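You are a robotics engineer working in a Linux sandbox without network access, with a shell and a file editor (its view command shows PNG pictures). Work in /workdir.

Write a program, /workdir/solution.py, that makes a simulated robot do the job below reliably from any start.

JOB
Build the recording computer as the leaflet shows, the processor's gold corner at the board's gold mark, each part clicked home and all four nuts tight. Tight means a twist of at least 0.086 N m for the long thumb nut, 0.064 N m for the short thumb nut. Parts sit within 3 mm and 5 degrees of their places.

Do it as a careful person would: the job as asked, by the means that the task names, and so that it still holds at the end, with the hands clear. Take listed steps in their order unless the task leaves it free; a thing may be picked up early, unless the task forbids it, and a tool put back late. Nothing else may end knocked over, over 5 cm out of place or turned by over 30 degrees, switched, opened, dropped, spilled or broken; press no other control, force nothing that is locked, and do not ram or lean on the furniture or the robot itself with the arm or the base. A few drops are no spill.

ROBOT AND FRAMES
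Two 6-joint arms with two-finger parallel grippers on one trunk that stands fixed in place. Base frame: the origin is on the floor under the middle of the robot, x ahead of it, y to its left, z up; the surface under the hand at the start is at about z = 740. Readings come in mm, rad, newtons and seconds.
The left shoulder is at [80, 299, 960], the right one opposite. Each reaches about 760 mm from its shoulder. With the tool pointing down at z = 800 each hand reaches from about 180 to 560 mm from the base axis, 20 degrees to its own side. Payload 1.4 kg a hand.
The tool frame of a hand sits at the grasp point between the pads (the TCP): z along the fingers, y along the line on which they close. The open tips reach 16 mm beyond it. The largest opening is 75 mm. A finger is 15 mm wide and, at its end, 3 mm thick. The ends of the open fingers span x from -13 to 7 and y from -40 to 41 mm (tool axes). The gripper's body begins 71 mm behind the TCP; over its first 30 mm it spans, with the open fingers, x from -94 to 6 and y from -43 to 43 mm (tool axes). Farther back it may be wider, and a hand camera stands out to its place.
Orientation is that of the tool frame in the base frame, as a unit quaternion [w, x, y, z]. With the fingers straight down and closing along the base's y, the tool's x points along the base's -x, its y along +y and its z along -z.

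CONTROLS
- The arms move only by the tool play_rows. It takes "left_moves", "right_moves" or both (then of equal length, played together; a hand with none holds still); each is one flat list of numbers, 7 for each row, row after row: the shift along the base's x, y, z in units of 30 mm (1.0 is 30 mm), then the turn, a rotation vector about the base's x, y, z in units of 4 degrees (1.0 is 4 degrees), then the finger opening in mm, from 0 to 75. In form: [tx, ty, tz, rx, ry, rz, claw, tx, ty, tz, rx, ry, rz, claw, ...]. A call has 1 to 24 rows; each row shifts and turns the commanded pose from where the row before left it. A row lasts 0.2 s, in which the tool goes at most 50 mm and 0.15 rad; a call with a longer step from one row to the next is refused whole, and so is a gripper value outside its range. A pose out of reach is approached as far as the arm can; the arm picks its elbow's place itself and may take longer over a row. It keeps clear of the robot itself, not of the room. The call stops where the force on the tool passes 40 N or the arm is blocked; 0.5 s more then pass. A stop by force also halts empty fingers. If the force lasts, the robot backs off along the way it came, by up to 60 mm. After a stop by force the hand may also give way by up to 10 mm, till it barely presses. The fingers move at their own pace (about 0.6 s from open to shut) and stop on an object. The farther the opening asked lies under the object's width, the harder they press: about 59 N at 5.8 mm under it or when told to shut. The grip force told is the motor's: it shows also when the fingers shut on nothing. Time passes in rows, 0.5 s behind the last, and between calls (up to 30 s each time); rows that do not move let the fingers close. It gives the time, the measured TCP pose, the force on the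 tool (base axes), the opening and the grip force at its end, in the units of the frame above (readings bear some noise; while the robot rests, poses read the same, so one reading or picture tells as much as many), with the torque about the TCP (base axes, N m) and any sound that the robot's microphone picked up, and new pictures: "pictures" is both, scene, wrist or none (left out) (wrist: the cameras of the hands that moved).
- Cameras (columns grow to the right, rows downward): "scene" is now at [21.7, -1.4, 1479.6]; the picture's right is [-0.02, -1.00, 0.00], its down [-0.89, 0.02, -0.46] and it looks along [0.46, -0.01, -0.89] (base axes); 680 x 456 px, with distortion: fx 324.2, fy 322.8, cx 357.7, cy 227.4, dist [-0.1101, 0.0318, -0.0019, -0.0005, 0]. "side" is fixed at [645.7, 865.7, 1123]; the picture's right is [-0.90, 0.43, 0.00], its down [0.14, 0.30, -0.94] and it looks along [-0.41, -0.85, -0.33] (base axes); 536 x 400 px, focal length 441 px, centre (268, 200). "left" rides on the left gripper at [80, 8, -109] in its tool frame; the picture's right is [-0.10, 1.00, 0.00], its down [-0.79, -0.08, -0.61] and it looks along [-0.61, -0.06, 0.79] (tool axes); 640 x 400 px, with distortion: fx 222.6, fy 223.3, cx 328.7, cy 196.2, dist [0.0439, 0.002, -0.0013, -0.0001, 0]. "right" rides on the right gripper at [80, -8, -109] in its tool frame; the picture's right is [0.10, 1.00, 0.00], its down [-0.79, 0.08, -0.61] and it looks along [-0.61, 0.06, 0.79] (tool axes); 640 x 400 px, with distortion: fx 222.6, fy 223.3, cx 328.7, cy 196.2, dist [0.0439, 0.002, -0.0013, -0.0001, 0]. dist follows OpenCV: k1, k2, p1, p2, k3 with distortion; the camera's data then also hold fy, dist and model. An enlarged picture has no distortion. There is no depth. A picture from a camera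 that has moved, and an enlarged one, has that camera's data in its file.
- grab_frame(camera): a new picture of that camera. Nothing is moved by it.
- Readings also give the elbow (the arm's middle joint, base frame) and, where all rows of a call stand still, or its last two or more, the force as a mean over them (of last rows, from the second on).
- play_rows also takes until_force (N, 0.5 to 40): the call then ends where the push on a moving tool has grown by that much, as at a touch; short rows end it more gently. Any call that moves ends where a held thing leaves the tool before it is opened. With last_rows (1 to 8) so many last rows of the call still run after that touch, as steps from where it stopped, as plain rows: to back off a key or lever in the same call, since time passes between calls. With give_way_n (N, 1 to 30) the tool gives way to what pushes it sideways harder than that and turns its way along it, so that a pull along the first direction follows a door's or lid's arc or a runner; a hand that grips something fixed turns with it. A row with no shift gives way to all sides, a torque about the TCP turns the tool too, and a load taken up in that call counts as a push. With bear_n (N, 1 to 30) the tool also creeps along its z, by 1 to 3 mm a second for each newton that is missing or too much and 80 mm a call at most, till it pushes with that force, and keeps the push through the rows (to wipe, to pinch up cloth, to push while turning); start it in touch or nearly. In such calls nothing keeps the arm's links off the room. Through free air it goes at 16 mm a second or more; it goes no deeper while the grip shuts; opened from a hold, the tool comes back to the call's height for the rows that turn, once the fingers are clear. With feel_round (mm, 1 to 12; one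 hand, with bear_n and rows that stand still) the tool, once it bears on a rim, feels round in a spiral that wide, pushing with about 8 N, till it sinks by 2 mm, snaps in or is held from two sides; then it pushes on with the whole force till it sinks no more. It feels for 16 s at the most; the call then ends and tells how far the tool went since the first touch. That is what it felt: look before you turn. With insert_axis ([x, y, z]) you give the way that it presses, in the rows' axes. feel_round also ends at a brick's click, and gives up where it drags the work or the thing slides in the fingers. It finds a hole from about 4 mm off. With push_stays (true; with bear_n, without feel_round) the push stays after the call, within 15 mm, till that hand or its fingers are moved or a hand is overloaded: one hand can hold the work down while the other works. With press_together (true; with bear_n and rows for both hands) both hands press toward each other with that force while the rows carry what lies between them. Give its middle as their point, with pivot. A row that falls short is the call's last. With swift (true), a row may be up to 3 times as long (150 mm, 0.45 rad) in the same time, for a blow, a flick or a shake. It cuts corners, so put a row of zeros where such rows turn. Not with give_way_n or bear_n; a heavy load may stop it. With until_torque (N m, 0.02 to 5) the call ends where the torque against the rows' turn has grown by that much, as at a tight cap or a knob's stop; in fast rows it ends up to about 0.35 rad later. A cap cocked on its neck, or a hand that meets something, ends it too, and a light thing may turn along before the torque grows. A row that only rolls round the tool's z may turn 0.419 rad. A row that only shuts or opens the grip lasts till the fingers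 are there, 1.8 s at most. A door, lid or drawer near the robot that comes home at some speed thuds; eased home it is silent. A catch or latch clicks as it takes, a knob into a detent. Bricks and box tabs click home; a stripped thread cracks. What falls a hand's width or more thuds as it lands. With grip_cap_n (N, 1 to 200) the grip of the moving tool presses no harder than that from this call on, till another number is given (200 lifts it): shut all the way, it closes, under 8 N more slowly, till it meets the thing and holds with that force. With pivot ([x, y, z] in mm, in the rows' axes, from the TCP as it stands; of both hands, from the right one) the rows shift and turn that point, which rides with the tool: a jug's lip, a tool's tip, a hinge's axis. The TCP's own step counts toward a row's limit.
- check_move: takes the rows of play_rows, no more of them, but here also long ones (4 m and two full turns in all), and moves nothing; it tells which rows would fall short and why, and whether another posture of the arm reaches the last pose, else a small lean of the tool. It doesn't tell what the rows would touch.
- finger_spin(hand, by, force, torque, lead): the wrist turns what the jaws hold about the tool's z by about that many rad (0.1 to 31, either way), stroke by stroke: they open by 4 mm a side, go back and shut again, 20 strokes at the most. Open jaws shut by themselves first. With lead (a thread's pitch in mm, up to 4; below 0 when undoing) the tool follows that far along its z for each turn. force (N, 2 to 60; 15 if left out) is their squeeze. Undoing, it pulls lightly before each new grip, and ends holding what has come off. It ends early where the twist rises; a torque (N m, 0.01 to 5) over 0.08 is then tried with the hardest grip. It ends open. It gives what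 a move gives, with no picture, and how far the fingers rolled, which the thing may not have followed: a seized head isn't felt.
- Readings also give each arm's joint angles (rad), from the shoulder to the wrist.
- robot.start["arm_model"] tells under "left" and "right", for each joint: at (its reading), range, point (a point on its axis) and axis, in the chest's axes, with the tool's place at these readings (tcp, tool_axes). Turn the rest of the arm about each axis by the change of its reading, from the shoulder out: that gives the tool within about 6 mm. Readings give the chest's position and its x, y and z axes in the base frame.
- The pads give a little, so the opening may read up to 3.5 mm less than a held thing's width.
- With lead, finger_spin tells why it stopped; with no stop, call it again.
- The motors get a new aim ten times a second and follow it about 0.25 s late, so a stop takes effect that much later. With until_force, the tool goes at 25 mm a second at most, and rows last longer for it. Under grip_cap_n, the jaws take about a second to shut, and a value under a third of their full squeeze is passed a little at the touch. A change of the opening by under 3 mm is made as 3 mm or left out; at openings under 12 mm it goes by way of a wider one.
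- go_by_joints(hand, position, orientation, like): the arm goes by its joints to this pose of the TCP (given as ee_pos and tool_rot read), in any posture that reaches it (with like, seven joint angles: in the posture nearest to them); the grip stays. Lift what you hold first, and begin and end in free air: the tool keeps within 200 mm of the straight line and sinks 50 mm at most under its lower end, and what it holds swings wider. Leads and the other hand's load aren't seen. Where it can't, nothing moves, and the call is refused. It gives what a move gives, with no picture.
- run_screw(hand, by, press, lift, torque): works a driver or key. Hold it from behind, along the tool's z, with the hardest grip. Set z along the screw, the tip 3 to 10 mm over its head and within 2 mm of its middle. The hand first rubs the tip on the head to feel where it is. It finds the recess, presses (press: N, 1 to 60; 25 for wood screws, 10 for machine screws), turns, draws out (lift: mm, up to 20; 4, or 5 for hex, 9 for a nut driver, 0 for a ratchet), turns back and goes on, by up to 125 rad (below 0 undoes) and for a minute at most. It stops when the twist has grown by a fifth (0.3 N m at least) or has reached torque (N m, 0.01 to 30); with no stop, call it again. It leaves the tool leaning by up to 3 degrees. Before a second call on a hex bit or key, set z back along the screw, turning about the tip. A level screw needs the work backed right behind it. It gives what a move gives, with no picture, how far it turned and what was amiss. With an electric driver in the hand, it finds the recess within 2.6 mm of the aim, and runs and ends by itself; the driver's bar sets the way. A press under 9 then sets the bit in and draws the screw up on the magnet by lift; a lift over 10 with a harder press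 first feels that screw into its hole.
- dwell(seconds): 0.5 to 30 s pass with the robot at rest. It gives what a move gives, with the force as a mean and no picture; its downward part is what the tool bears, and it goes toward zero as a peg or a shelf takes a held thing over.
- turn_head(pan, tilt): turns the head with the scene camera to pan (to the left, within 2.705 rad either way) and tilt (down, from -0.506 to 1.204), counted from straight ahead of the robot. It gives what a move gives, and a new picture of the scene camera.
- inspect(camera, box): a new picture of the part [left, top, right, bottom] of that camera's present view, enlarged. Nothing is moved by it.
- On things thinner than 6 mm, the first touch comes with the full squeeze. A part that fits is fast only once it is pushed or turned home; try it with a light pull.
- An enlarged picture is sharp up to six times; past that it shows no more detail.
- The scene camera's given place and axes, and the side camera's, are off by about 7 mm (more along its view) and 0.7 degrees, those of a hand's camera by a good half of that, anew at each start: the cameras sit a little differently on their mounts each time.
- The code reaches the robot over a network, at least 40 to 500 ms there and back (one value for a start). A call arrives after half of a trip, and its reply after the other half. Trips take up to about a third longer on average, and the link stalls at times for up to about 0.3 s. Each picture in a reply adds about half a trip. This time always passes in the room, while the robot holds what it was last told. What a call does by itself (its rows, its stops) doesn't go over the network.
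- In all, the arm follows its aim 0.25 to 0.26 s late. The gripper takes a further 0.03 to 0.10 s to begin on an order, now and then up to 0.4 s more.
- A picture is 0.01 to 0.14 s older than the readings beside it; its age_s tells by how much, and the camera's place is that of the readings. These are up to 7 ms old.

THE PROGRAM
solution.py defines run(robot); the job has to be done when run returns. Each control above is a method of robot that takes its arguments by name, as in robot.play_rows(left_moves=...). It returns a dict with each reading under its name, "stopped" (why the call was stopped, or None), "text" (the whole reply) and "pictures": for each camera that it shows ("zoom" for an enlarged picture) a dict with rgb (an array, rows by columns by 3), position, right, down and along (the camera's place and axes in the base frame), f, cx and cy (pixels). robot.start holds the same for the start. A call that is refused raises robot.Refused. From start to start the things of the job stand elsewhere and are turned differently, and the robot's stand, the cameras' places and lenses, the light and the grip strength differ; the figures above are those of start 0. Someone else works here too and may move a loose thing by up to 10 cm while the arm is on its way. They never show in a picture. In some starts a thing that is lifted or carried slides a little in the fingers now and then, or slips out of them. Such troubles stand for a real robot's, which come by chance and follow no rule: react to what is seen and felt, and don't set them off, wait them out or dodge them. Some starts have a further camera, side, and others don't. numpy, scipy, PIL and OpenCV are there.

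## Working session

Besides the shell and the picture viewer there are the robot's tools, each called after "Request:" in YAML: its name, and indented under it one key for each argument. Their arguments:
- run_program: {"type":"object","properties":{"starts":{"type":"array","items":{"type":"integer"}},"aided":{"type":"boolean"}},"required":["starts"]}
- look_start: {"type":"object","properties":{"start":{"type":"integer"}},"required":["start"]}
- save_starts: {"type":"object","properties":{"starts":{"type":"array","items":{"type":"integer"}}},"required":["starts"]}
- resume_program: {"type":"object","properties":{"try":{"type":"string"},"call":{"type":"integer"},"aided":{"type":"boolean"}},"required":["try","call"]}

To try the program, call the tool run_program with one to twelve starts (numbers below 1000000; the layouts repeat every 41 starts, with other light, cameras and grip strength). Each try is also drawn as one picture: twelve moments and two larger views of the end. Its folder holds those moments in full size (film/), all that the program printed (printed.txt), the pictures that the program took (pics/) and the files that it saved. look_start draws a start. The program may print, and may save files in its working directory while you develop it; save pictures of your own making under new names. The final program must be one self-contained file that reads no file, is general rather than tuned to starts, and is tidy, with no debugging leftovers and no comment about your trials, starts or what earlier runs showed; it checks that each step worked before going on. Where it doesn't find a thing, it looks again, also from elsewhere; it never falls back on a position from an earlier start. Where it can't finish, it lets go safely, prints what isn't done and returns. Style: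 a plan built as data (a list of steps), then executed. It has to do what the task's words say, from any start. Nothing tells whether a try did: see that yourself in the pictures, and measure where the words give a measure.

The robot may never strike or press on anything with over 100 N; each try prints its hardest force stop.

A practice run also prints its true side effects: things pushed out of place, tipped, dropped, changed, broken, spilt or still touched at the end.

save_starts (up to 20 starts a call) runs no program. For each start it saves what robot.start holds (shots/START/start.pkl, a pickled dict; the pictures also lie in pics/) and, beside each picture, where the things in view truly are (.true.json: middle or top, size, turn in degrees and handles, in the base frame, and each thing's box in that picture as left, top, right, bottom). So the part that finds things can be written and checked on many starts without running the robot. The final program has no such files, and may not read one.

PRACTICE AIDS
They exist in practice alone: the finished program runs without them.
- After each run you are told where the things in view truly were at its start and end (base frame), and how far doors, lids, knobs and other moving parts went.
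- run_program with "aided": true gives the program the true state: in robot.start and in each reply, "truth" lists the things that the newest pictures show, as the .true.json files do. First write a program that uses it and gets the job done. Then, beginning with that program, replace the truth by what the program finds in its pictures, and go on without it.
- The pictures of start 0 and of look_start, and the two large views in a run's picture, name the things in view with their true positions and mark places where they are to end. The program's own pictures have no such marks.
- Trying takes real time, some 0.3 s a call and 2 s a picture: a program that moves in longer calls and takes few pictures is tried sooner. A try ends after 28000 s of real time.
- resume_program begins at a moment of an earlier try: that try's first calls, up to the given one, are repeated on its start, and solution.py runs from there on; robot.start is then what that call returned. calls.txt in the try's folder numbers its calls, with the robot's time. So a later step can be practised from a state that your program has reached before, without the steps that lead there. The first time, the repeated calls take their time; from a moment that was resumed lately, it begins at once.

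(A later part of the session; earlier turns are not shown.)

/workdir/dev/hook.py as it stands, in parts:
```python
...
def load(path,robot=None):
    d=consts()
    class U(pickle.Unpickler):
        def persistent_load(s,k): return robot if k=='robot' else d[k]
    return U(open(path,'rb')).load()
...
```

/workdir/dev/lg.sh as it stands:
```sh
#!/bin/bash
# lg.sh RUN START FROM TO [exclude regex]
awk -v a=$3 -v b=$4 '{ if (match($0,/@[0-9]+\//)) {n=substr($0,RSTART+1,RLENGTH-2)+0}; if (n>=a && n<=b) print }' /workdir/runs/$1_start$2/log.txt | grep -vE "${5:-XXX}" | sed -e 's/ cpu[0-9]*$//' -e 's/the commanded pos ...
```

```bash
cd /workdir && for d in runs/041_start* runs/040_start*; do if grep -q "drawn by" $d/log.txt; then echo "== $d"; grep -E "draw" $d/log.txt | cut -c1-130; fi; done | head -120
```

```text
== runs/041_start44
draw 194.1010182461771 517.4549510307819 35.94691775459029 25.1628424282132 @485/1271 cpu590
  drawn 55.8 [ 3.  -0.5  1.6] [-0.0 0.4 0.3|-0.6 0.4 0.3]
  drawn 55.8 [-12.2   1.3  -1.8] [0.6 5.6 0.5|2.8 1.2 0.8]
  drawn 55.8 [-11.2   0.8  -4.7] [0.8 7.0 -0.7|13.7 2.9 1.4]
  drawn 55.8 [-12.9   0.5  -4.2] [0.9 7.7 -1.3|21.5 3.7 1.5]
  drawn 55.8 [-13.8   0.   -3. ] [0.9 7.8 -1.6|26.9 4.1 1.6]
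  drawn 55.8 [-13.7  -0.5  -4.1] [0.9 7.8 -1.7|29.9 3.8 1.7]
  drawn 55.8 [-13.7  -0.5  -4.1] [0.9 7.8 -1.7|29.9 3.8 1.7]
drawn by 24.087784996214964 @526/1304 cpu619
  drawn 13.750987083139757 0.6 [ 0.4  0.3 -3. ] [0.1 -0.5 0.1|0.9 0.9 15.2]
== runs/041_start64
draw 191.37644917185787 502.34267203739887 35.6909928266914 35.6909928266914 @352/734 cpu207
  drawn 55.9 [ 1.  -0.8  1.6] [-0.0 0.0 -0.3|0.7 -0.1 0.3]
  drawn 55.9 [-14.    0.   -5.2] [0.6 7.0 0.4|7.2 0.6 3.2]
  drawn 55.9 [-14.9   0.2  -7.1] [0.7 8.3 -1.2|21.5 3.8 2.9]
  drawn 55.9 [-4.2  2.1  0.9] [0.9 2.7 -0.9|56.4 3.1 2.6]
  drawn 55.9 [-4.2  2.1  0.9] [0.9 2.7 -0.9|56.4 3.1 2.6]
drawn by 19.718122551140766 @397/776 cpu221
== runs/041_start65
draw 197.97101350297868 534.9352025819526 35.52942762637548 31.976484863737934 @437/832 cpu130
  drawn 55.8 [ 2.5 -2.1  0.2] [0.5 -0.2 0.2|0.6 -0.0 -0.9]
  drawn 55.8 [-13.7   0.4   0.1] [1.0 6.1 0.4|6.5 2.7 -0.4]
  drawn 55.8 [-13.1   0.8  -1.7] [1.5 7.0 1.7|22.0 2.3 0.3]
  drawn 55.8 [-14.5   0.7  -1.3] [1.5 7.5 2.4|29.9 1.9 -0.1]
  drawn 55.8 [-21.7   4.7  -1.8] [1.6 7.7 2.6|33.3 1.9 0.1]
  drawn 55.8 [-14.3   1.9  -2.1] [1.6 7.7 2.7|36.1 1.2 0.2]
  drawn 55.8 [-14.3   1.9  -2.1] [1.6 7.7 2.7|36.1 1.2 0.2]
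drawn by 26.799607829445392 @470/874 cpu143
== runs/041_start69
draw 208.9401547497141 360.42495706975575 35.694432442408015 35.694432442408015 @412/791 cpu145
  drawn 55.6 [-2.6  4.   0.1] [0.0 -0.0 0.2|-0.2 0.5 -0.9]
  drawn 55.9 [-18.5  -0.1  -0.6] [1.2 5.0 1.3|9.0 1.2 0.7]
  drawn 55.9 [-22.4  -0.8   4.6] [1.4 8.3 1.6|15.0 1.4 3.1]
  drawn 55.9 [-24.4  -2.7   6.1] [1.2 11.2 1.7|20.4 1.5 5.8]
  drawn 55.9 [-13.5   3.6  -3. ] [0.8 3.6 1.2|64.8 0.3 -1.7]
  drawn 55.9 [-13.5   3.6  -3. ] [0.8 3.6 1.2|64.8 0.3 -1.7]
drawn by 60.16979429647279 @454/832 cpu160
```

```bash
cd /workdir && for s in 64 69 73; do echo "== $s"; head -c 2600 runs/041_start$s/truth.txt | cut -c1-900 | head -3; done; grep -h "frame" runs/041_start64/log.txt | head -0; cd dev; W=150 ./lg.sh 041 73 372 424 "look|travel" | head -50
```

```text
== 64
1 open computer frame [349.0, 47.0, 791.0] y2.0 t0; processor [430.0, -282.0, 769.0] y-84.0 t0; heat sink [291.0, -171.0, 760.0] y-75.0 t0; long thumb nut [173.0, -159.0, 763.0] y35.0 t0; long thumb nut [219.0, -277.0, 773.0] y103.0 t0; cooling fan [569.0, -228.0, 750.0] y2.0 t0; memory stick [481.0, 411.0, 766.0] y-93.0 t3; memory stick [479.0, 377.0, 766.0] y-93.0 t3; memory stick [478.0, 345.0, 766.0] y-93.0 t3; memory stick [476.0, 313.0, 766.0] y-93.0 t3; chip cooler [444.0, -176.0, 750.0] y164.0 t0; graphics card [278.0, 420.0, 780.0] y-81.0 t1; sound card [416.0, 246.0, 748.0] y-2.0 t90; short thumb nut [345.0, -269.0, 748.0] y145.0 t0; short thumb nut [348.0, -369.0, 748.0] y-155.0 t0; drive [436.0, -334.0, 795.0] y-84.0 t0
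2 open computer frame [349.0, 47.0, 791.0] y2.0 t0; processor [430.0, -282.0, 769.0] y-84.0 t0; heat sink [291.0, -171.0, 760.0] y-75.0 t0; long thumb nut [173.0, -159.0, 763.0] y35.0 t0; long thumb nut [219.0, -277.0, 773.0] y103.0 t0; cooling fan [569.0, -228.0, 750.0] y2.0 t0; memory stick [481.0, 411.0, 766.0] y-93.0 t3; memory stick [479.0, 377.0, 766.0] y-93.0 t3; memory stick [478.0, 345.0, 766.0] y-93.0 t3; memory stick [476.0, 313.0, 766.0] y-93.0 t3; chip cooler [444.0, -176.0, 750.0] y164.0 t0; graphics card [278.0, 420.0, 780.0] y-81.0 t1; sound card [416.0, 246.0, 748.0] y-2.0 t90; short thumb nut [345.0, -269.0, 748.0] y145.0 t0; short thumb nut [348.0, -369.0, 748.0] y-155.0 t0; drive [436.0, -334.0, 795.0] y-84.0 t0
3 open computer frame [349.0, 47.0, 791.0] y2.0 t0; processor [430.0, -282.0, 769.0] y-84.0 t0; heat sink [291.0, -171.0, 760.0] y-75.0 t0; long thumb nut [173.0, -159.0, 763.0] y35.0 t0; long thumb nut [219.0, -277.0, 773.0] y103.0 t0; cooling fan [569.0, -228.0, 750.0] y2.0 t0; memory stick [481.0, 411.0, 766.0] y-93.0 t3; memory stick [479.0, 377.0, 766.0] y-93.0 t3; memory stick [478.0, 345.0, 766.0] y-93.0 t3; memory stick [476.0, 313.0, 766.0] y-93.0 t3; chip cooler [444.0, -176.0, 750.0] y164.0 t0; graphics card [278.0, 420.0, 780.0] y-81.0 t1; sound card [416.0, 246.0, 748.0] y-2.0 t90; short thumb nut [345.0, -269.0, 748.0] y145.0 t0; short thumb nut [348.0, -369.0, 748.0] y-155.0 t0; drive [436.0, -334.0, 795.0] y-84.0 t0
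== 69
1 open computer frame [306.0, 21.0, 791.0] y-96.0 t0; processor [480.0, -268.0, 769.0] y-108.0 t0; heat sink [330.0, -256.0, 760.0] y-77.0 t0; long thumb nut [188.0, -208.0, 763.0] y-19.0 t0; long thumb nut [243.0, -296.0, 763.0] y-94.0 t0; cooling fan [219.0, -507.0, 750.0] y-131.0 t0; memory stick [465.0, 385.0, 766.0] y-105.0 t3; memory stick [456.0, 352.0, 766.0] y-105.0 t3; memory stick [448.0, 321.0, 766.0] y-105.0 t3; memory stick [439.0, 290.0, 766.0] y-105.0 t3; chip cooler [534.0, -58.0, 750.0] y-179.0 t0; graphics card [275.0, 349.0, 780.0] y-103.0 t1; sound card [222.0, 381.0, 779.0] y-103.0 t0; short thumb nut [181.0, -368.0, 758.0] y-94.0 t0; short thumb nut [363.0, -363.0, 748.0] y-111.0 t0; drive [464.0, -317.0, 795.0] y-108.0 t0
2 open computer frame [306.0, 21.0, 791.0] y-96.0 t0; processor [480.0, -268.0, 769.0] y-108.0 t0; heat sink [330.0, -256.0, 760.0] y-77.0 t0; long thumb nut [188.0, -208.0, 763.0] y-19.0 t0; long thumb nut [243.0, -296.0, 763.0] y-94.0 t0; cooling fan [219.0, -507.0, 750.0] y-131.0 t0; memory stick [465.0, 385.0, 766.0] y-105.0 t3; memory stick [456.0, 352.0, 766.0] y-105.0 t3; memory stick [448.0, 321.0, 766.0] y-105.0 t3; memory stick [439.0, 290.0, 766.0] y-105.0 t3; chip cooler [534.0, -58.0, 750.0] y-179.0 t0; graphics card [275.0, 349.0, 780.0] y-103.0 t1; sound card [222.0, 381.0, 779.0] y-103.0 t0; short thumb nut [181.0, -368.0, 758.0] y-94.0 t0; short thumb nut [363.0, -363.0, 748.0] y-111.0 t0; drive [464.0, -317.0, 795.0] y-108.0 t0
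3 open computer frame [306.0, 21.0, 791.0] y-96.0 t0; processor [480.0, -268.0, 769.0] y-108.0 t0; heat sink [330.0, -256.0, 760.0] y-77.0 t0; long thumb nut [188.0, -208.0, 763.0] y-19.0 t0; long thumb nut [243.0, -296.0, 763.0] y-94.0 t0; cooling fan [219.0, -507.0, 750.0] y-131.0 t0; memory stick [465.0, 385.0, 766.0] y-105.0 t3; memory stick [456.0, 352.0, 766.0] y-105.0 t3; memory stick [448.0, 321.0, 766.0] y-105.0 t3; memory stick [439.0, 290.0, 766.0] y-105.0 t3; chip cooler [534.0, -58.0, 750.0] y-179.0 t0; graphics card [275.0, 349.0, 780.0] y-103.0 t1; sound card [222.0, 381.0, 779.0] y-103.0 t0; short thumb nut [181.0, -368.0, 758.0] y-94.0 t0; short thumb nut [363.0, -363.0, 748.0] y-111.0 t0; drive [464.0, -317.0, 795.0] y-108.0 t0
== 73
1 open computer frame [314.0, 102.0, 791.0] y-89.0 t0; processor [468.0, -186.0, 769.0] y-115.0 t0; heat sink [330.0, -196.0, 760.0] y-85.0 t0; long thumb nut [180.0, -115.0, 763.0] y-73.0 t0; long thumb nut [249.0, -159.0, 763.0] y174.0 t0; cooling fan [507.0, 7.0, 750.0] y-18.0 t0; memory stick [434.0, 453.0, 766.0] y-81.0 t3; memory stick [439.0, 419.0, 766.0] y-81.0 t2; memory stick [444.0, 388.0, 766.0] y-81.0 t2; memory stick [450.0, 356.0, 766.0] y-81.0 t3; chip cooler [491.0, 137.0, 750.0] y-140.0 t0; graphics card [342.0, 411.0, 754.0] y-87.0 t76; sound card [290.0, 567.0, 756.0] y-29.0 t106; short thumb nut [182.0, -307.0, 758.0] y75.0 t0; short thumb nut [181.0, -362.0, 758.0] y-174.0 t0; drive [446.0, -233.0, 795.0] y-115.0 t0
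2 open computer frame [314.0, 102.0, 791.0] y-89.0 t0; processor [468.0, -186.0, 769.0] y-115.0 t0; heat sink [330.0, -196.0, 760.0] y-85.0 t0; long thumb nut [180.0, -115.0, 763.0] y-73.0 t0; long thumb nut [249.0, -159.0, 763.0] y174.0 t0; cooling fan [507.0, 7.0, 750.0] y-18.0 t0; memory stick [434.0, 453.0, 766.0] y-81.0 t3; memory stick [439.0, 419.0, 766.0] y-81.0 t2; memory stick [444.0, 388.0, 766.0] y-81.0 t2; memory stick [450.0, 356.0, 766.0] y-81.0 t3; chip cooler [491.0, 137.0, 750.0] y-140.0 t0; graphics card [342.0, 411.0, 754.0] y-87.0 t76; sound card [290.0, 567.0, 756.0] y-29.0 t106; short thumb nut [182.0, -307.0, 758.0] y75.0 t0; short thumb nut [181.0, -362.0, 758.0] y-174.0 t0; drive [446.0, -233.0, 795.0] y-115.0 t0
3 open computer frame [314.0, 102.0, 791.0] y-89.0 t0; processor [468.0, -186.0, 769.0] y-115.0 t0; heat sink [330.0, -196.0, 760.0] y-85.0 t0; long thumb nut [180.0, -115.0, 763.0] y-73.0 t0; long thumb nut [249.0, -159.0, 763.0] y174.0 t0; cooling fan [507.0, 7.0, 750.0] y-18.0 t0; memory stick [434.0, 453.0, 766.0] y-81.0 t3; memory stick [439.0, 419.0, 766.0] y-81.0 t2; memory stick [444.0, 388.0, 766.0] y-81.0 t2; memory stick [450.0, 356.0, 766.0] y-81.0 t3; chip cooler [491.0, 137.0, 750.0] y-140.0 t0; graphics card [342.0, 411.0, 754.0] y-87.0 t76; sound card [290.0, 567.0, 756.0] y-29.0 t106; short thumb nut [182.0, -307.0, 758.0] y75.0 t0; short thumb nut [181.0, -362.0, 758.0] y-174.0 t0; drive [446.0, -233.0, 795.0] y-115.0 t0
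===== screw on long nut 1 @372/993
route 0.9 ['l15', 'l15'] @372/993
 sight long nut [((0.69), (0.69)), ((0.65), (0.69)), ((0.5), (0.68))] 22 [-0. -0. -1.] 0 [0.1 0.2 0.0|0.1 0.2 -0.0]
 sight long nut [((0.15), (0.16)), ((0.08), (0.13))] 2 [-0. -0. -1.] 0 [0.0 -0.0 -0.0|-0.3 -0.2 0.0]
 stray long nut [(0.16), (0.21), (0.16), (0.16), (0.17), (0.18)] ((0.26), array([ 179.4, -115.8, 752.1]), array([ 1. , 0. , -0.3]), (0.307740181722124
 seek long nut
TROUBLE Astray the long nut is not as it was seen @378/1016
 brink 0.00 212.0
 stray long nut [(0.35), (0.35), (0.34), (0.33), (0.38), (0.4)] ((0.41), array([327.9, 66.5, 778. ]), array([ 0.9, 0. , -0.4]), (23.308391055436914))
 stray drive [(0.24), (0.32), (0.14), (0.17), (0.25), (0.28)] ((0.34), array([309.7, 36.9, 807.9]), array([-1. , -0. , 0.3]), (50.25070349710893))
survey [('long nut', (0.41)), ('drive', (0.5)), ('pin board', (0.27))] missing [] @404/1043
 sight long nut [((0.51), (0.61)), ((0.44), (0.57)), ((0.37), (0.42))] 21 [ 1. 0. -0.1] 10 [-11.5 15.2 90.2|29.0 -28.2 -12.8]
 stray drive [(0.67), (0.67), (0.35), (0.32), (0.26), (0.23)] ((0.67), array([ 440. , -276.6, 795. ]), array([-0., -0., -1.]), 5)
 seek drive ((0.67), '[-0.2 -0.6 -180.0|-0.1 -1.1 0.0]')
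 sight drive [((0.82), (0.83))] 1 [-0. -0. -1.] 5 [0.2 -0.0 0.3|0.7 0.6 -0.1]
route 15.9 ['l17', 'la47', 'ra69', 'r30'] @413/1107
 drift [3.1 -1.1 -0.5|-0.0 5.2 16.1] [-12.2 -9.5 32.7]
TROUBLE Trouble the left arm did not get there @417/1157
route 17.8 ['l31', 'la47', 'ra69', 'r30'] @417/1157
 drift [2.5 -4.4 -0.3|11.2 0.6 15.2] [-5.6 -3.1 15.1]
TROUBLE Trouble the left arm did not get there @419/1182
route 18.1 ['l30', 'l7', 'l37', 'l45'] @419/1182
 drift [2.2 -5.5 0.6|13.4 -0.4 16.5] [-13.1 -0.9 22.1]
TROUBLE Trouble the left arm did not get there @421/1207
FAILED screw on long nut 1 @421/1207
===== bring the frame into easy reach @424/1218
 frame 0.70 [-0.0 -0.0 -0.0|0.3 0.2 0.0]
```

```bash
cd /workdir/dev && WHY=start NW=12 timeout 500 python t_r.py 041 64 331
```

```text
===== screw on long nut 1 @331/654 cpu150
[132.34 -31.82 745.59] least 1 NONE inf None 0 32 3s
   r 60 yaw 123 room 0.27 top 0.25 gap -14.3 palm-frame trunk -24 [ 0.  0. 39.] c2.9 tinf b0.0
   r 60 yaw 123 room 0.27 top 0.25 gap -14.3 palm-frame trunk -24 [ 0.  0. 39.] c2.9 tinf b0.0
   r 52 yaw 123 room 0.36 top 0.17 gap -14.5 f-trunk trunk -28 [ 0.  0. 39.] c2.7 tinf b0.0
   r 52 yaw 123 room 0.36 top 0.17 gap -14.5 f-trunk trunk -28 [ 0.  0. 39.] c2.7 tinf b0.0
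   r 45 yaw -57 room 0.19 top 0.04 gap -15.5 palm-trunk trunk -28 [ 0.  0. 39.] c2.8 tinf b12.0
   r 45 yaw -57 room 0.19 top 0.04 gap -15.5 palm-trunk trunk -28 [ 0.  0. 39.] c2.8 tinf b12.0
   r 52 yaw 123 room 0.31 top 0.33 gap -19.0 f-trunk trunk -31 [ 0.  0. 39.] c2.1 tinf b0.0
   r 52 yaw 123 room 0.31 top 0.33 gap -19.0 f-trunk trunk -31 [ 0.  0. 39.] c2.1 tinf b0.0
   r 47 yaw 123 room 0.24 top 0.07 gap -30.3 f-trunk trunk -31 [ 0.  0. 39.] c2.6 tinf b2.4
   r 47 yaw 123 room 0.24 top 0.07 gap -30.3 f-trunk trunk -31 [ 0.  0. 39.] c2.6 tinf b2.4
   r 33 yaw -57 room 0.04 top 0.09 gap -30.5 f-trunk trunk -31 [ 0.  0. 39.] c2.5 tinf b12.0
   r 33 yaw -57 room 0.04 top 0.09 gap -30.5 f-trunk trunk -31 [ 0.  0. 39.] c2.5 tinf b12.0
96
[132.34 -31.82 745.59] least -2 NONE inf None 0 36 4s
```

```bash
cd /workdir/dev && W=210 ./lg.sh 041 64 1 78 "look " ; W=200 ./lg.sh 041 64 331 340 "look "; echo; W=200 ./lg.sh 041 73 1 139 "look |travel" | head -50; ls ../runs/041_start64/o*.jpg | head -20;  ls ../runs/041_start73/o*.jpg | awk -F'o' '{print $NF}' | grep -E "^0?3[67]" 
```

```text
===== survey the table @1/1
 brink -0.00 212.0
survey [] missing ['long nut'] @32/10
===== calibrate the hands @33/48
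 travel left 13 [330. 330. 950.] tilt 0 @33/48
 travel left 9 [420. 400. 930.] tilt 17 @39/54
 travel left 12 [360. 200. 930.] tilt 0 @41/59
 travel left 8 [330. 330. 950.] tilt 0 @43/63
 travel left 13 [ 215. 560. 1000.] tilt 9 @45/66
 travel right 13 [ 330. -330. 950.] tilt 0 @46/70
 travel right 10 [ 420. -400. 930.] tilt 17 @52/76
 travel right 12 [ 360. -200. 930.] tilt 0 @54/81
 travel right 8 [ 330. -330. 950.] tilt 0 @56/85
===== find the hidden parts @59/90
 travel right 12 [ 215. -560. 1000.] tilt 9 @59/90
 travel left 38 [ 250.5 -199.2 841.6] tilt 40 @60/93
 travel left 38 [ 215. 560. 1000.] tilt 9 @63/102
 travel right 27 [ 209.8 -305. 933.2] tilt 0 @65/129
 sight long nut [((0.06), (0.09)), ((0.05), (0.1))] 2 [ 1. 0. -0.1] 0 [3.3 0.2 22.1|-10.6 -26.6 -10.0]
 stray long nut [(0.13), (0.14), (0.16), (0.12), (0.14), (0.13)] ((0.35), array([ 124. , -405.9, 756.4]), array([ 1. , -0. , 0.3]), (0.0))
 seek long nut
 travel right 27 [ 215. -560. 1000.] tilt 9 @69/136
 travel left 35 [ 252.8 -105.1 840.3] tilt 20 @71/157
 travel left 15 [226.8 21.9 893.7] tilt 20 @74/166
 sight long nut [((0.69), (0.75)), ((0.62), (0.76)), ((0.51), (0.64))] 22 [ 1. 0. -0.1] 0 [-0.6 2.5 -135.5|-10.2 41.5 -0.1]
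===== seat the processor @78/193
route 2.4 ['r30', 'r30'] @78/193
 travel left 29 [ 215. 560. 1000.] tilt 9 @78/193
===== screw on long nut 1 @331/654
route inf @331/654
 travel left 20 [225. 21.7 892.8] tilt 20 @331/654
 sight long nut [((0.73), (0.77)), ((0.66), (0.74))] 2 [ 1. 0. -0.1] 10 [-0.2 -0.0 -0.0|11.4 7.8 10.0]
TROUBLE Trouble the long nut cannot be brought to its place as it lies @336/673
route inf @336/673
 travel left 2 [236.3 29.5 902.9] tilt 20 @336/673
 sight long nut [((0.66), (0.7)), ((0.64), (0.69)), ((0.61), (0.69))] 22 [ 1. 0. -0.1] 10 [-0.5 -0.3 0.5|4.7 3.0 0.0]
TROUBLE Trouble the long nut cannot be brought to its place as it lies @340/687
route inf @340/687
 travel left 1 [241.2 32.6 903.2] tilt 20 @340/687
 sight long nut [((0.74), (0.75)), ((0.68), (0.69))] 2 [ 1. 0. -0.1] 10 [0.5 0.3 -0.1|1.2 0.4 0.0]

===== survey the table @1/1
 brink 0.00 212.0
survey [('drive', (0.57)), ('drive', (0.56)), ('pin board', (0.27))] missing ['short nut', 'short nut'] @30/10
===== calibrate the hands @31/51
===== find the hidden parts @57/95
 stray drive [(0.03), (0.11), (0.1), (0.11), (0.13), (0.05)] ((0.23), array([159.8, 478.9, 756.8]), array([-1. , 0.3, -0.1]), (0.0))
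 seek drive
 stray drive [(0.43), (0.46), (0.29), (0.32), (0.46), (0.34)] ((0.57), array([253.3, -48.8, 760.1]), array([-1. , 0.1, 0.1]), (7.9530662232225495))
 seek drive ((0.57), '[80.8 76.9 70.0|-28.1 36.5 19.5]')
 sight drive [((0.59), (0.64))] 1 [-1. 0.1 0.1] 7.9530662232225495 [-3.1 -2.4 -0.2|-5.2 -1.1 3.0]
 sight long nut [((0.67), (0.67)), ((0.63), (0.68)), ((0.35), (0.41))] 22 [-0. -0. -1.] 0 [-0.1 -0.2 -0.0|0.2 -0.2 -0.0]
 brink 0.00 212.0
 stray drive [(0.27), (0.24), (0.18), (0.24), (0.21)] ((0.38), array([254.5, -48.3, 768.9]), array([-1. , -0. , 0.2]), (12.950749265309014))
 stray drive [(0.27), (0.24), (0.18), (0.24), (0.21)] ((0.38), array([254.5, -48.3, 768.9]), array([-1. , -0. , 0.2]), (12.950749265309014))
survey [('drive', (0.56)), ('drive', (0.6)), ('short nut', (0.47)), ('short nut', (0.46)), ('stand', (0.29)), ('card rack', (0.28)), ('pin board', (0.27))] missing [] @99/194
 stray drive [(0.1), (0.26), (0.21), (0.15), (0.4), (0.44)] ((0.45), array([246.2, -58.9, 777. ]), array([-1. , -0.2, -0. ]), (25.19992822498591))
 seek drive
 stray drive [(0.51), (0.68), (0.69), (0.52), (0.55), (0.51)] ((0.69), array([244. , -48.8, 759.9]), array([-1. , -0.1, 0. ]), (11.424619457981748))
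 seek drive ((0.69), '[80.9 -68.8 -72.6|23.1 39.2 14.9]')
 sight drive [((0.72), (0.74))] 1 [-1. -0.1 0. ] 11.424619457981748 [4.8 0.1 -0.3|-0.7 -1.6 1.7]
 sight short nut [((0.63), (0.71)), ((0.6), (0.7)), ((0.59), (0.7))] 22 [1. 0. 0.] 10 [8.9 -10.4 -32.3|7.6 3.9 10.0]
 sight short nut [((0.85), (0.92)), ((0.78), (0.92)), ((0.48), (0.54))] 22 [-0. -0. -1.] 10 [-108.0 -31.2 109.9|-9.6 -3.4 -10.0]
===== seat the processor @139/516
route 1.7 ['r15', 'r15'] @139/516
../runs/041_start64/o0032_1survey.jpg
../runs/041_start64/o0063_2search.jpg
../runs/041_start64/o0069_3sight.jpg
../runs/041_start64/o0069_4seek.jpg
../runs/041_start64/o0074_5search.jpg
../runs/041_start64/o0077_6sight.jpg
../runs/041_start64/o0084_7sight.jpg
../runs/041_start64/o0087_8sight.jpg
../runs/041_start64/o0100_9hold.jpg
../runs/041_start64/o0105_0hold.jpg
../runs/041_start64/o0105_1hold.jpg
../runs/041_start64/o0118_2hold.jpg
../runs/041_start64/o0118_3hold.jpg
../runs/041_start64/o0122_4hold.jpg
../runs/041_start64/o0122_5hold.jpg
../runs/041_start64/o0134_6measure.jpg
../runs/041_start64/o0134_7measure.jpg
../runs/041_start64/o0139_8sight.jpg
../runs/041_start64/o0142_9sight.jpg
../runs/041_start64/o0147_0hold.jpg
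0371_0measure.jpg
0371_9measure.jpg
0375_1sight.jpg
0378_2sight.jpg
0378_3seek.jpg
```

```bash
cd /workdir/dev && cat pic.py | head -30; python pic.py 041:64:32 041:64:63 041:64:74 041:64:77 041:73:375 041:73:378
```

```text
"""pic.py RUN:START:CALL ... -> v/s.png (the program's own inspect pictures nearest to those calls)"""
import sys,glob,cv2,numpy as np
def path(run,start,call):
    d='/workdir/runs/%s_start%s'%(run,start)
    fs=sorted(glob.glob(d+'/pics/*_zoom.png'),key=lambda f:int(f.split('/')[-1].split('_')[0]))
    ins=[int(l.split()[0]) for l in open(d+'/calls.txt') if l[0].isdigit() and l.split()[-1]=='inspect']
    k=int(np.argmin([abs(c-call) for c in ins])); return fs[k]
if __name__=='__main__':
    ims=[]
    for a in sys.argv[1:]:
        r,s,c=a.split(':'); p=path(r,s,int(c)) if c.isdigit() else glob.glob('/workdir/runs/%s_start%s/%s'%(r,s,c))[0]
        im=cv2.imread(p); im=cv2.resize(im,(640,400)); cv2.putText(im,a,(4,14),0,0.5,(0,255,255),1); ims.append(im)
    ims+=[0*ims[0]]*(len(ims)%2)
    cv2.imwrite('/workdir/v/s.png',np.vstack([np.hstack(ims[i:i+2]) for i in range(0,len(ims),2)]))
```

View /workdir/v/s.png

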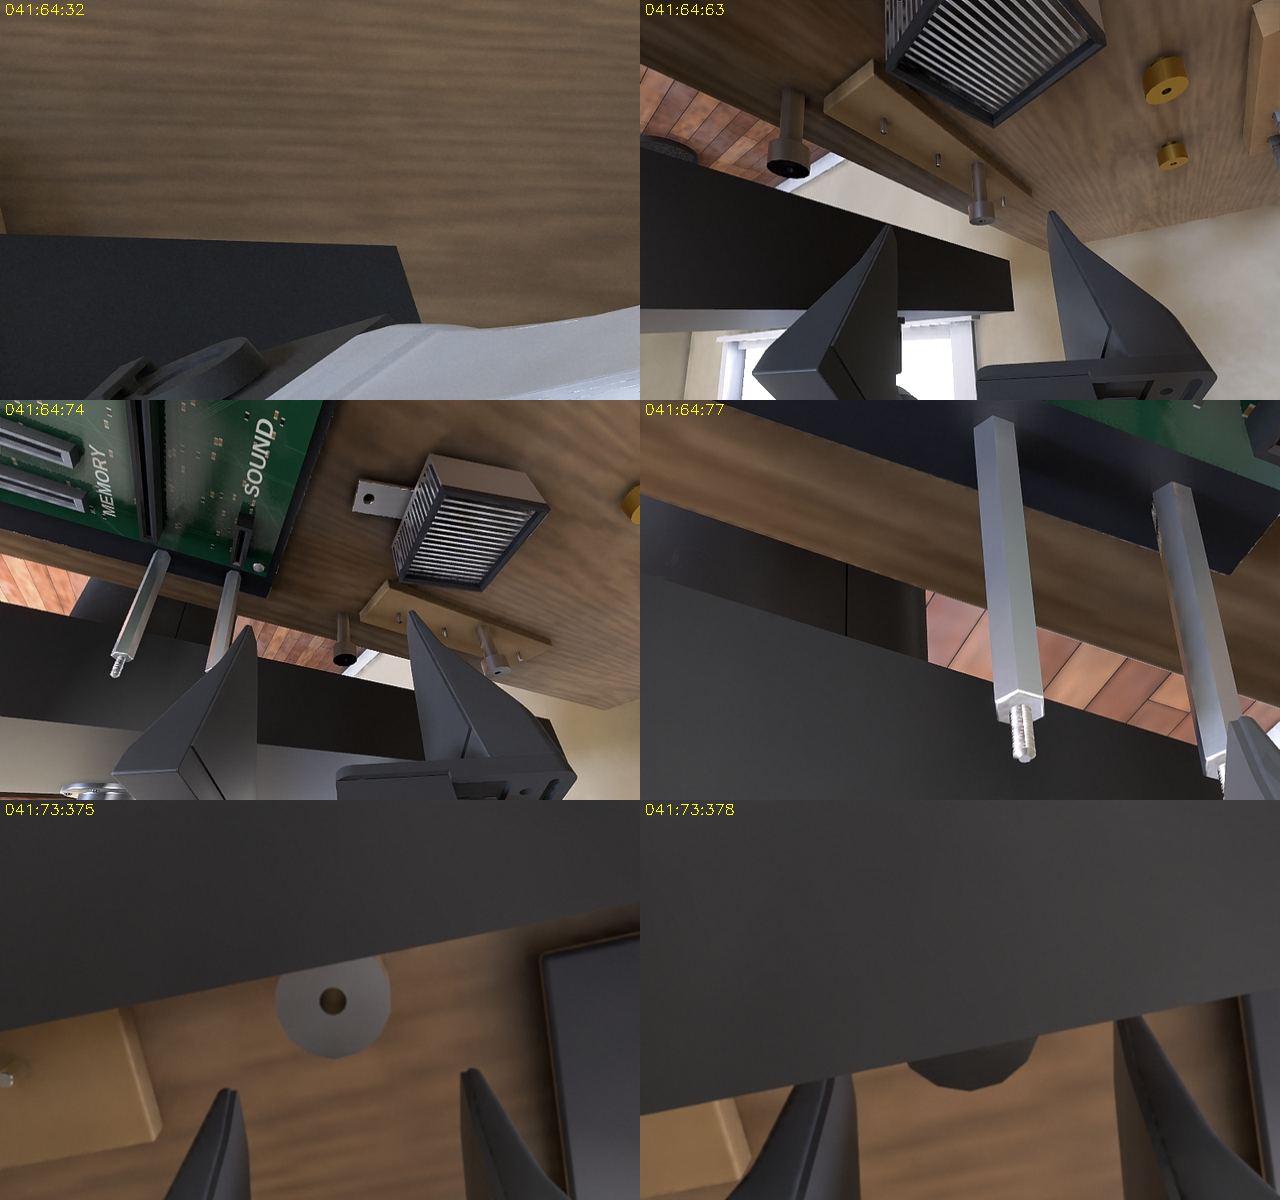

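```bash
cd /workdir && ls runs/041_start64/d*.pkl; cat src/devlog.py | sed -n 1,51p | grep -n "def DUMP" -A6; cat dev/ck.py | head -30; grep -n "^def \|^class \|    def " src/c_vision.py
```

```text
runs/041_start64/d0032_survey.pkl
runs/041_start64/d0063_search.pkl
runs/041_start64/d0069_seek.pkl
runs/041_start64/d0074_search.pkl
runs/041_start64/d0397_survey.pkl
31:def DUMP(name,*objects):
32-    if inrun:
33-        import hook,cv2,copy
34-        def small(o):
35-            if hasattr(o,'rgb') and hasattr(o,'screens'):
36-                o=copy.copy(o); o.cache={}; o.rgb=cv2.imencode('.png',o.rgb)[1]
37-            return o
from hook import *
from i_job import *
import re
def ck(run,start,call):
    """worker at the last checkpoint at or before call"""
    L=[(int(m[1]),float(m[2]),l) for l in open('/workdir/runs/%s_start%d/log.txt'%(run,start)) if l.startswith('=====') for m in [re.search(r'@(\d+)/(\d+)',l)]]
    n,t,l=[e for e in L if e[0]<=call][-1]
    t0=os.path.getmtime('/workdir/runs/%s_start%d/log.txt'%(run,start))
    for f in sorted(glob.glob('/workdir/ck/*.pkl'),key=lambda f:abs(os.path.getmtime(f)-t0)):
        if abs(float(os.path.basename(f).split('_')[0])-t)<0.6:
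            (w,left),m=load(f,None)
            if m==n: print(l.strip()); return w,(PLAN[-left] if isinstance(left,int) else next_step(w,[PLAN[k+3*(not hasattr(w,"setbacks"))] for k in left]))
def place(arm,T):
    q=arm.calibration.joints(T); R=tool_pose(arm.side,q)
    arm.rig.readings[arm.hand+'_ee_pos']=R[:3,3]; arm.rig.readings[arm.hand+'_tool_rot']=np.roll(Rotation.from_matrix(R[:3,:3]).as_quat(),1); arm.update()
6:def camera_pose(shot):
11:class Picture:
14:    def __init__(self, rgb, f, centre, pose, screens=()):
23:    def cut(self, points, grain=0.0):
37:    def from_above(self, xs, ys, z, cell):
50:    def free_of(self, bodies, margin=0):
61:    def eye(self):
64:    def project(self, points):
68:    def rays(self, pixels):
72:    def on_level(self, pixels, z):
76:    def inside(self, pixels, border=3):
79:    def grain(self, points):
83:    def slopes(self, points):
89:    def smooth(self, sigma=0.7):
94:    def plan_view(self, grid, size, image=None):
106:def mosaic(tiles):
125:def sample(image, pixels):
134:def rigid_slopes(points, pivot):
141:def spread(degrees, mm):
146:def spread_in(frame, pose, degrees, mm):
155:def texture(rgb, sigma):
161:class Chart:
164:    def __init__(self, pictures, frame, xs, ys, z, cell, patch):
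179:    def forget(self, picture, bodies):
184:    def points(self, cells):
188:    def cells(self, points):
191:    def patches(self, picture, bodies, most):
207:    def matches(self, picture, cells, reach):
237:def locate(picture, charts, bodies, reach, degrees, mm):
248:        def misfit():
275:def contrast(change, level):
282:def visible_edges(picture, shape, pose, bodies):
294:def shown_share(picture, shape, pose, bodies):
301:def edge_offsets(picture, points, tangents, reach):
324:def fit(shape, pose, pictures, bodies, prior, reaches=(3, 1.5, 0.8), guess=None):
358:def chroma(rgb):
363:def likeness(rgb, wood, colour):
373:def edge_field(picture, blur):
385:def hunt(picture, wood, shape, poses, radius, cell, interest):
404:        def mark(points, layer, values):
424:def recognise(pictures, shape, pose, bodies, prior):
436:    def likeliest(steps, blur, count):
458:def colour_share(picture, wood, shape, pose, bodies):
```

```bash
cd /workdir && sed -n '/^def hidden/,/^def [a-z]/p' src/a_geometry.py | head -24; sed -n '/^def shown_share/,$p' src/c_vision.py | head -150
```

```text
def hidden(bodies, eye, points, margin=-0.1):
    """Which points are hidden by any of the bodies, given as (shape, pose)."""
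    result = np.zeros(len(points), bool)
    for shape, T in bodies:
        back = inv(T)
        result |= shape.hides(apply(back, eye), apply(back, points), margin)
    return result


def clearance(movers, bodies, enough=12.0):
def shown_share(picture, shape, pose, bodies):
    """How much of the shape's outline is in the picture and not behind other things."""
    eye = apply(inv(pose), picture.eye)
    rows = shape.outline(eye)
    return visible_edges(picture, shape, pose, bodies)[3].sum() / rows[~shape.hides(eye, rows[:, :3]), 7].sum()


def edge_offsets(picture, points, tangents, reach):
    """For each edge point: the way across it, how far off (mm) the likeliest edge in the picture lies, how clear it is."""
    grain = picture.grain(points)
    slopes = picture.slopes(points)
    along = unit(np.einsum("nij,nj->ni", slopes, tangents))
    across = along[:, ::-1] * [-1, 1]
    span = np.clip(reach / grain, 2.0, 40.0)
    steps = np.linspace(-1, 1, 25 if span.max() < 10 else 61)
    gap = (span * (steps[1] - steps[0]))[:, None]
    pixels = picture.project(points)[:, None] + across[:, None] * (span[:, None] * steps)[..., None]
    image = picture.smooth()
    before, after = (sum(sample(image, pixels + (0.7 * s * across + t * along)[:, None]) for t in (-2, 0, 2)) / 3
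                     for s in (-1, 1))
    strength = contrast(after - before, (before + after).mean(1, keepdims=True) / 2)
    left, middle, right = strength[:, :-2], strength[:, 1:-1], strength[:, 2:]
    clear = middle ** 2 / (middle ** 2 + 0.07 ** 2) * ((middle >= left) & (middle >= right))
    best = (clear * middle ** 0.3 * np.exp(-1.2 * steps[1:-1] ** 2)).argmax(1)[:, None]
    left, middle, right, clear = (np.take_along_axis(a, best, 1) for a in (left, middle, right, clear))
    fine = np.clip((right - left) / (2 * np.maximum(2 * middle - left - right, 1e-6)), -1, 1)
    offsets = (span[:, None] * steps[best + 1] + fine * gap)[:, 0]
    return np.einsum("ni,nij->nj", across, slopes) * grain[:, None], offsets * grain, clear[:, 0]


def fit(shape, pose, pictures, bodies, prior, reaches=(3, 1.5, 0.8), guess=None):
    """Moves a shape onto its edges. Gives the pose, the share of its edges that were found, and the information."""
    guess = pose if guess is None else guess
    share, information = 0.0, prior
    for reach in reaches:
        seen = [(p, *visible_edges(p, shape, pose, bodies)[1:]) for p in pictures]
        seen = [(p, apply(inv(pose), points), tangents, weights) for p, points, tangents, weights in seen if len(points) > 3]
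        if not seen:
            return pose, 0.0, prior
        for _ in range(3):
            columns = []
            for picture, local, tangents, weights in seen:
                points = apply(pose, local)
                ways, offsets, clear = edge_offsets(picture, points, tangents, reach)
                J = np.einsum("ni,nij->nj", ways, rigid_slopes(points, pose[:3, 3]))
                columns.append((J, offsets, clear, weights, picture.grain(points) + 0.15))
            J, offsets, clear, weights, grain = (np.concatenate(c) for c in zip(*columns))
            step = np.zeros(6)
            for scale in (0.8, 0.5, 0.3, 0.3):
                scale = np.maximum(scale * reach, 0.7 * grain)
                trust = weights * clear / (1 + ((offsets - J @ step) / scale) ** 2) ** 2 / (grain + 0.3 * scale) ** 2
                information = J.T @ (J * trust[:, None]) + prior
                step = np.linalg.solve(information, J.T @ (trust * offsets) + prior @ step_to(pose, guess))
            pose = nudged(pose, step)
            share = (weights * clear * np.exp(-((offsets - J @ step) / (1.3 * grain)) ** 2)).sum() / weights.sum()
    return pose, share, information


# ---------------------------------------------------------------- searching for shapes

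HUES = {"red": (-8, 26, 0.35), "orange": (-53, 15, 0.5), "gold": (-82, 16, 0.5), "green": (186, 28, 0.17),
        "blue": (130, 26, 0.38), "purple": (67, 25, 0.35)}


def chroma(rgb):
    light = np.log(rgb.astype(np.float32) + 4)
    return light[..., ::2] - light[..., 1:2]


def likeness(rgb, wood, colour):
    """From 0 to 1: how much each pixel has a colour, given the chroma of the wood as this camera sees it."""
    a, b = np.moveaxis(chroma(rgb) - np.float32(wood), -1, 0)
    if colour == "grey":
        return np.clip((0.77 * b - 0.64 * a - 0.07) / 0.1, 0, 1) * np.clip((0.3 - np.hypot(a + 0.2, b - 0.25)) / 0.08, 0, 1)
    hue, width, least = HUES[colour]
    off = abs((np.degrees(np.arctan2(b - 0.14, a + 0.12)) - hue + 180) % 360 - 180)
    return np.clip((width - off) / 5 + 0.5, 0, 1) * np.clip((np.hypot(a + 0.12, b - 0.14) - least) / 0.1, 0, 1)


def edge_field(picture, blur):
    """At each pixel, how clearly an edge runs nearby, as a vector at twice the edge's angle."""
    image = picture.smooth(0.8)
    level = image.mean(2, keepdims=True) + 20
    changes = [cv2.Sobel(image, -1, dx, 1 - dx) / level / 4 for dx in (1, 0)]
    gx, gy = (np.dstack([g.mean(2), 2 * (g - g.mean(2, keepdims=True))]) for g in changes)
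    xx, yy, xy = (gx * gx).sum(2), (gy * gy).sum(2), (gx * gy).sum(2)
    field = np.dstack([yy - xx, -2 * xy]) / (xx + yy + 0.13 ** 2)[..., None]
    field = cv2.GaussianBlur(field, (0, 0), blur) * max(1.0, 1.1 * blur)
    return field / np.maximum(norm(field, axis=2, keepdims=True), 1)


def hunt(picture, wood, shape, poses, radius, cell, interest):
    """Slides the shape, in each of the poses, over the table by up to a radius. Gives (score, pose), best first.

    interest tells for a view how much each pixel counts.
    """
    middle, size = shape.ball()
    x, y, z = apply(poses[0], middle)
    half = int(size * norm(picture.eye - (x, y, z)) / (picture.eye[2] - z) / cell) + 3
    reach = (half + 0.5) * cell + radius
    view = picture.from_above(pm(reach, x), pm(reach, y), z, cell)
    if view is None:
        return []
    layers = np.dstack([edge_field(view, 1.0)] + [likeness(view.smooth(), wood, colour) for colour in shape.spots])
    layers = (layers * interest(view)[..., None]).astype(np.float32)
    corner = view.project([x, y, z]) - half
    found = []
    for pose in poses:
        stamp = np.zeros((2 * half + 1, 2 * half + 1, layers.shape[2]), np.float32)

        def mark(points, layer, values):
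            u, v = np.clip(np.round(view.project(points) - corner), 0, 2 * half).astype(int).T
            np.add.at(stamp, (v, u, layer), values)

        eye = apply(inv(pose), view.eye)
        rows = shape.outline(eye)
        rows = rows[~shape.hides(eye, rows[:, :3])]
        points = apply(pose, rows[:, :3])
        along = unit(view.project(points + rows[:, 3:6] @ pose[:3, :3].T) - view.project(points))
        weights = rows[:, 6] / rows[:, 6].sum()
        mark(points, 0, weights * (along[:, 0] ** 2 - along[:, 1] ** 2))
        mark(points, 1, weights * 2 * along[:, 0] * along[:, 1])
        for layer, spots in enumerate(shape.spots.values(), 2):
            spots = spots[~shape.hides(eye, spots)]
            mark(apply(pose, spots), layer, 0.5 / len(shape.spots) / max(len(spots), 1))
        _, score, _, place = cv2.minMaxLoc(cv2.matchTemplate(layers, stamp, cv2.TM_CCORR))
        found.append((score, shift(*(place - corner) * [cell, -cell]) @ pose))
    return sorted(found, key=lambda entry: -entry[0])


def recognise(pictures, shape, pose, bodies, prior):
    """Tries many poses that the prior allows and fits the likeliest. Gives the best and the share of its edges found."""
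    rng, root, stamps = np.random.default_rng(0), np.linalg.cholesky(np.linalg.inv(prior)), []
    for picture in pictures:
        _, points, tangents, weights = visible_edges(picture, shape, pose, bodies)
        if len(points) >= 8:
            along, skip = unit(np.einsum("nij,nj->ni", picture.slopes(points), tangents)), 1 + len(points) // 160
            stamp = np.c_[along[:, 0] ** 2 - along[:, 1] ** 2, 2 * along[:, 0] * along[:, 1]] * weights[:, None]
            stamps.append((picture, points[::skip] - pose[:3, 3], skip * stamp[::skip], float(picture.grain(points).mean())))
    if not stamps:
        return pose, 0.0

    def likeliest(steps, blur, count):
        """The steps that bring the edges best onto those of the pictures, no two of them alike."""
        turns, scores, tracks, best = Rotation.from_rotvec(steps[:, :3]).as_matrix().transpose(0, 2, 1), 0, [], []
        for picture, points, stamp, grain in stamps:
            pixels = np.concatenate([picture.project(points @ turns[k] + pose[:3, 3] + steps[k, None, 3:]).astype(np.float32)
                                     for k in np.array_split(np.arange(len(steps)), 6)])
            scores = scores + (sample(edge_field(picture, round(max(blur / grain, 1.0), 1)), pixels) * stamp).sum((1, 2))
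            tracks.append(pixels[:, ::4] * np.float32(grain))
```

```bash
cd /workdir && sed -n 37,51p src/devlog.py; cat dev/t_re.py | head -30; cat > dev/t_s64.py <<'E'
from ck import *
import d_finding
def undump(f):
    import pickle,hook
    o=hook.load(f,None)
    return o
if __name__=='__main__':
  for f in sys.argv[1:]:
    o=undump(f)
    print(type(o),len(o))
E
cd dev && grep -n "def load\|def save\|def undump" -A12 hook.py | head -50
```

```text
            return o
        hook.dump([small(o) for o in objects],'d%04d_%s.pkl'%(state['rig'].robot.n,name))
DROPS={'p':0.0,'done':set()}
def DROP(arm,commands):
    """dev: lets a part fall on its first carry, by chance"""
    import random
    if not inrun or not arm.held or id(arm.held) in DROPS['done'] or len(commands)<12: return False
    DROPS['done'].add(id(arm.held)); key=state.get('step')
    rnd=random.Random(os.getcwd()+str(key))
    if key in DROPS['done'] or rnd.random()>DROPS['p']: DROPS['done'].add(key); return False
    DROPS['done'].add(key); k=rnd.randint(3,min(14,len(commands)*6//10))
    arm.play(commands[:k]); LOG('DROP',arm.held.kind.name,k,arm.held.middle); arm.play(commands[k:k+1],min(arm.width+14,75)); arm.play([arm.command],75); arm.grip(0)
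    return True
def OVERTIME(rig): return rig.readings['time']>state.get('limit',3600)
__all__=['LOG','ST','SHOT','MARK','RESUME','PLAYED','DUMP','DROP','OVERTIME']
"""t_re.py RUN:START:CALL ... : replays later surveys; compares with the truth"""
from replay import *
NAMES={'long nut':'long thumb nut','short nut':'short thumb nut','fan':'cooling fan'}
def truth(run,s,c):
    L=[l for l in open('/workdir/runs/%s_start%s/truth.txt'%(run,s)) if int(l.split()[0])<=c]
    out=[]
    for e in L[-1].split(' ',1)[1].split('; '):
        m=re.match(r'(.*) \[(.*)\] y(\S+) t(\S+)',e.strip())
        if m: out.append((m[1],np.array(eval(m[2])),m[3],m[4]))
    return out
def restore(run,s,c):
    pic,things,lost,ghosts,frame,kinds,earlier=load('/workdir/runs/%s_start%s/d%04d_survey.pkl'%(run,s,c))
    pic.rgb=cv2.imdecode(pic.rgb,1)
    w,step=ck(run,int(s),c); b=w.bench
    b.things,b.lost,b.ghosts,b.frame=things,lost,ghosts,frame
    b.things=[t for t in b.things if t is b.frame or t.seat is not None or t.kind in (BRINK,LEAFLET) or clearance([t.body],[(FRAME_BULK,b.frame.pose)],0)>-5]
    for a in w.rig.arms: a.held=None
    b.later_view=lambda: pic
    return w,step,pic
def check(b,T):
    for t in b.things:
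        if t.kind in b.kinds and t.seat is None:
            n=NAMES.get(t.kind.name,t.kind.name); c=[e for e in T if n.split()[0] in e[0] and ('nut' not in n or e[0]==n)]
            e=min(c,key=lambda e:norm(e[1]-t.middle),default=None)
            if e is None or norm(e[1]-t.middle)>14 or t.rest.rare: print('   ',t.kind.name,'%.2f'%t.score,t.middle.round(),t.rest.down.round(2),'truth',e and (e[1],e[2],e[3]),'BAD' if e is None or norm(e[1]-t.middle)>14 else '')
if __name__=='__main__':
    for a in sys.argv[1:]:
        run,s,c=a.split(':'); c=int(c); print('---',a); t0=time.time()
        w,step,pic=restore(run,s,c); b=w.bench; b.survey(); check(b,truth(run,s,c)); print('   %.0fs'%(time.time()-t0))
    sheet(min(4,len(sys.argv)-1))
36:def load(path,robot=None):
37-    d=consts()
38-    class U(pickle.Unpickler):
39-        def persistent_load(s,k): return robot if k=='robot' else d[k]
40-    return U(open(path,'rb')).load()
41-import glob
42-def key(r): return '_'.join('%.1f'%v for v in np.r_[r['time'],r['left_ee_pos'],r['right_ee_pos']])
43-os.makedirs('/workdir/ck',exist_ok=True)
44-def checkpoint(obj,rig,name=''):
45-    r=rig.call('dwell',seconds=0.5); dump((obj,rig.robot.n),'/workdir/ck/%s.pkl'%key(r))
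46-def restore(robot):
47-    if not robot.start.get('time'): return None
48-    v=lambda k:np.array(k.split('_'),float); me=v(key(robot.start))
```

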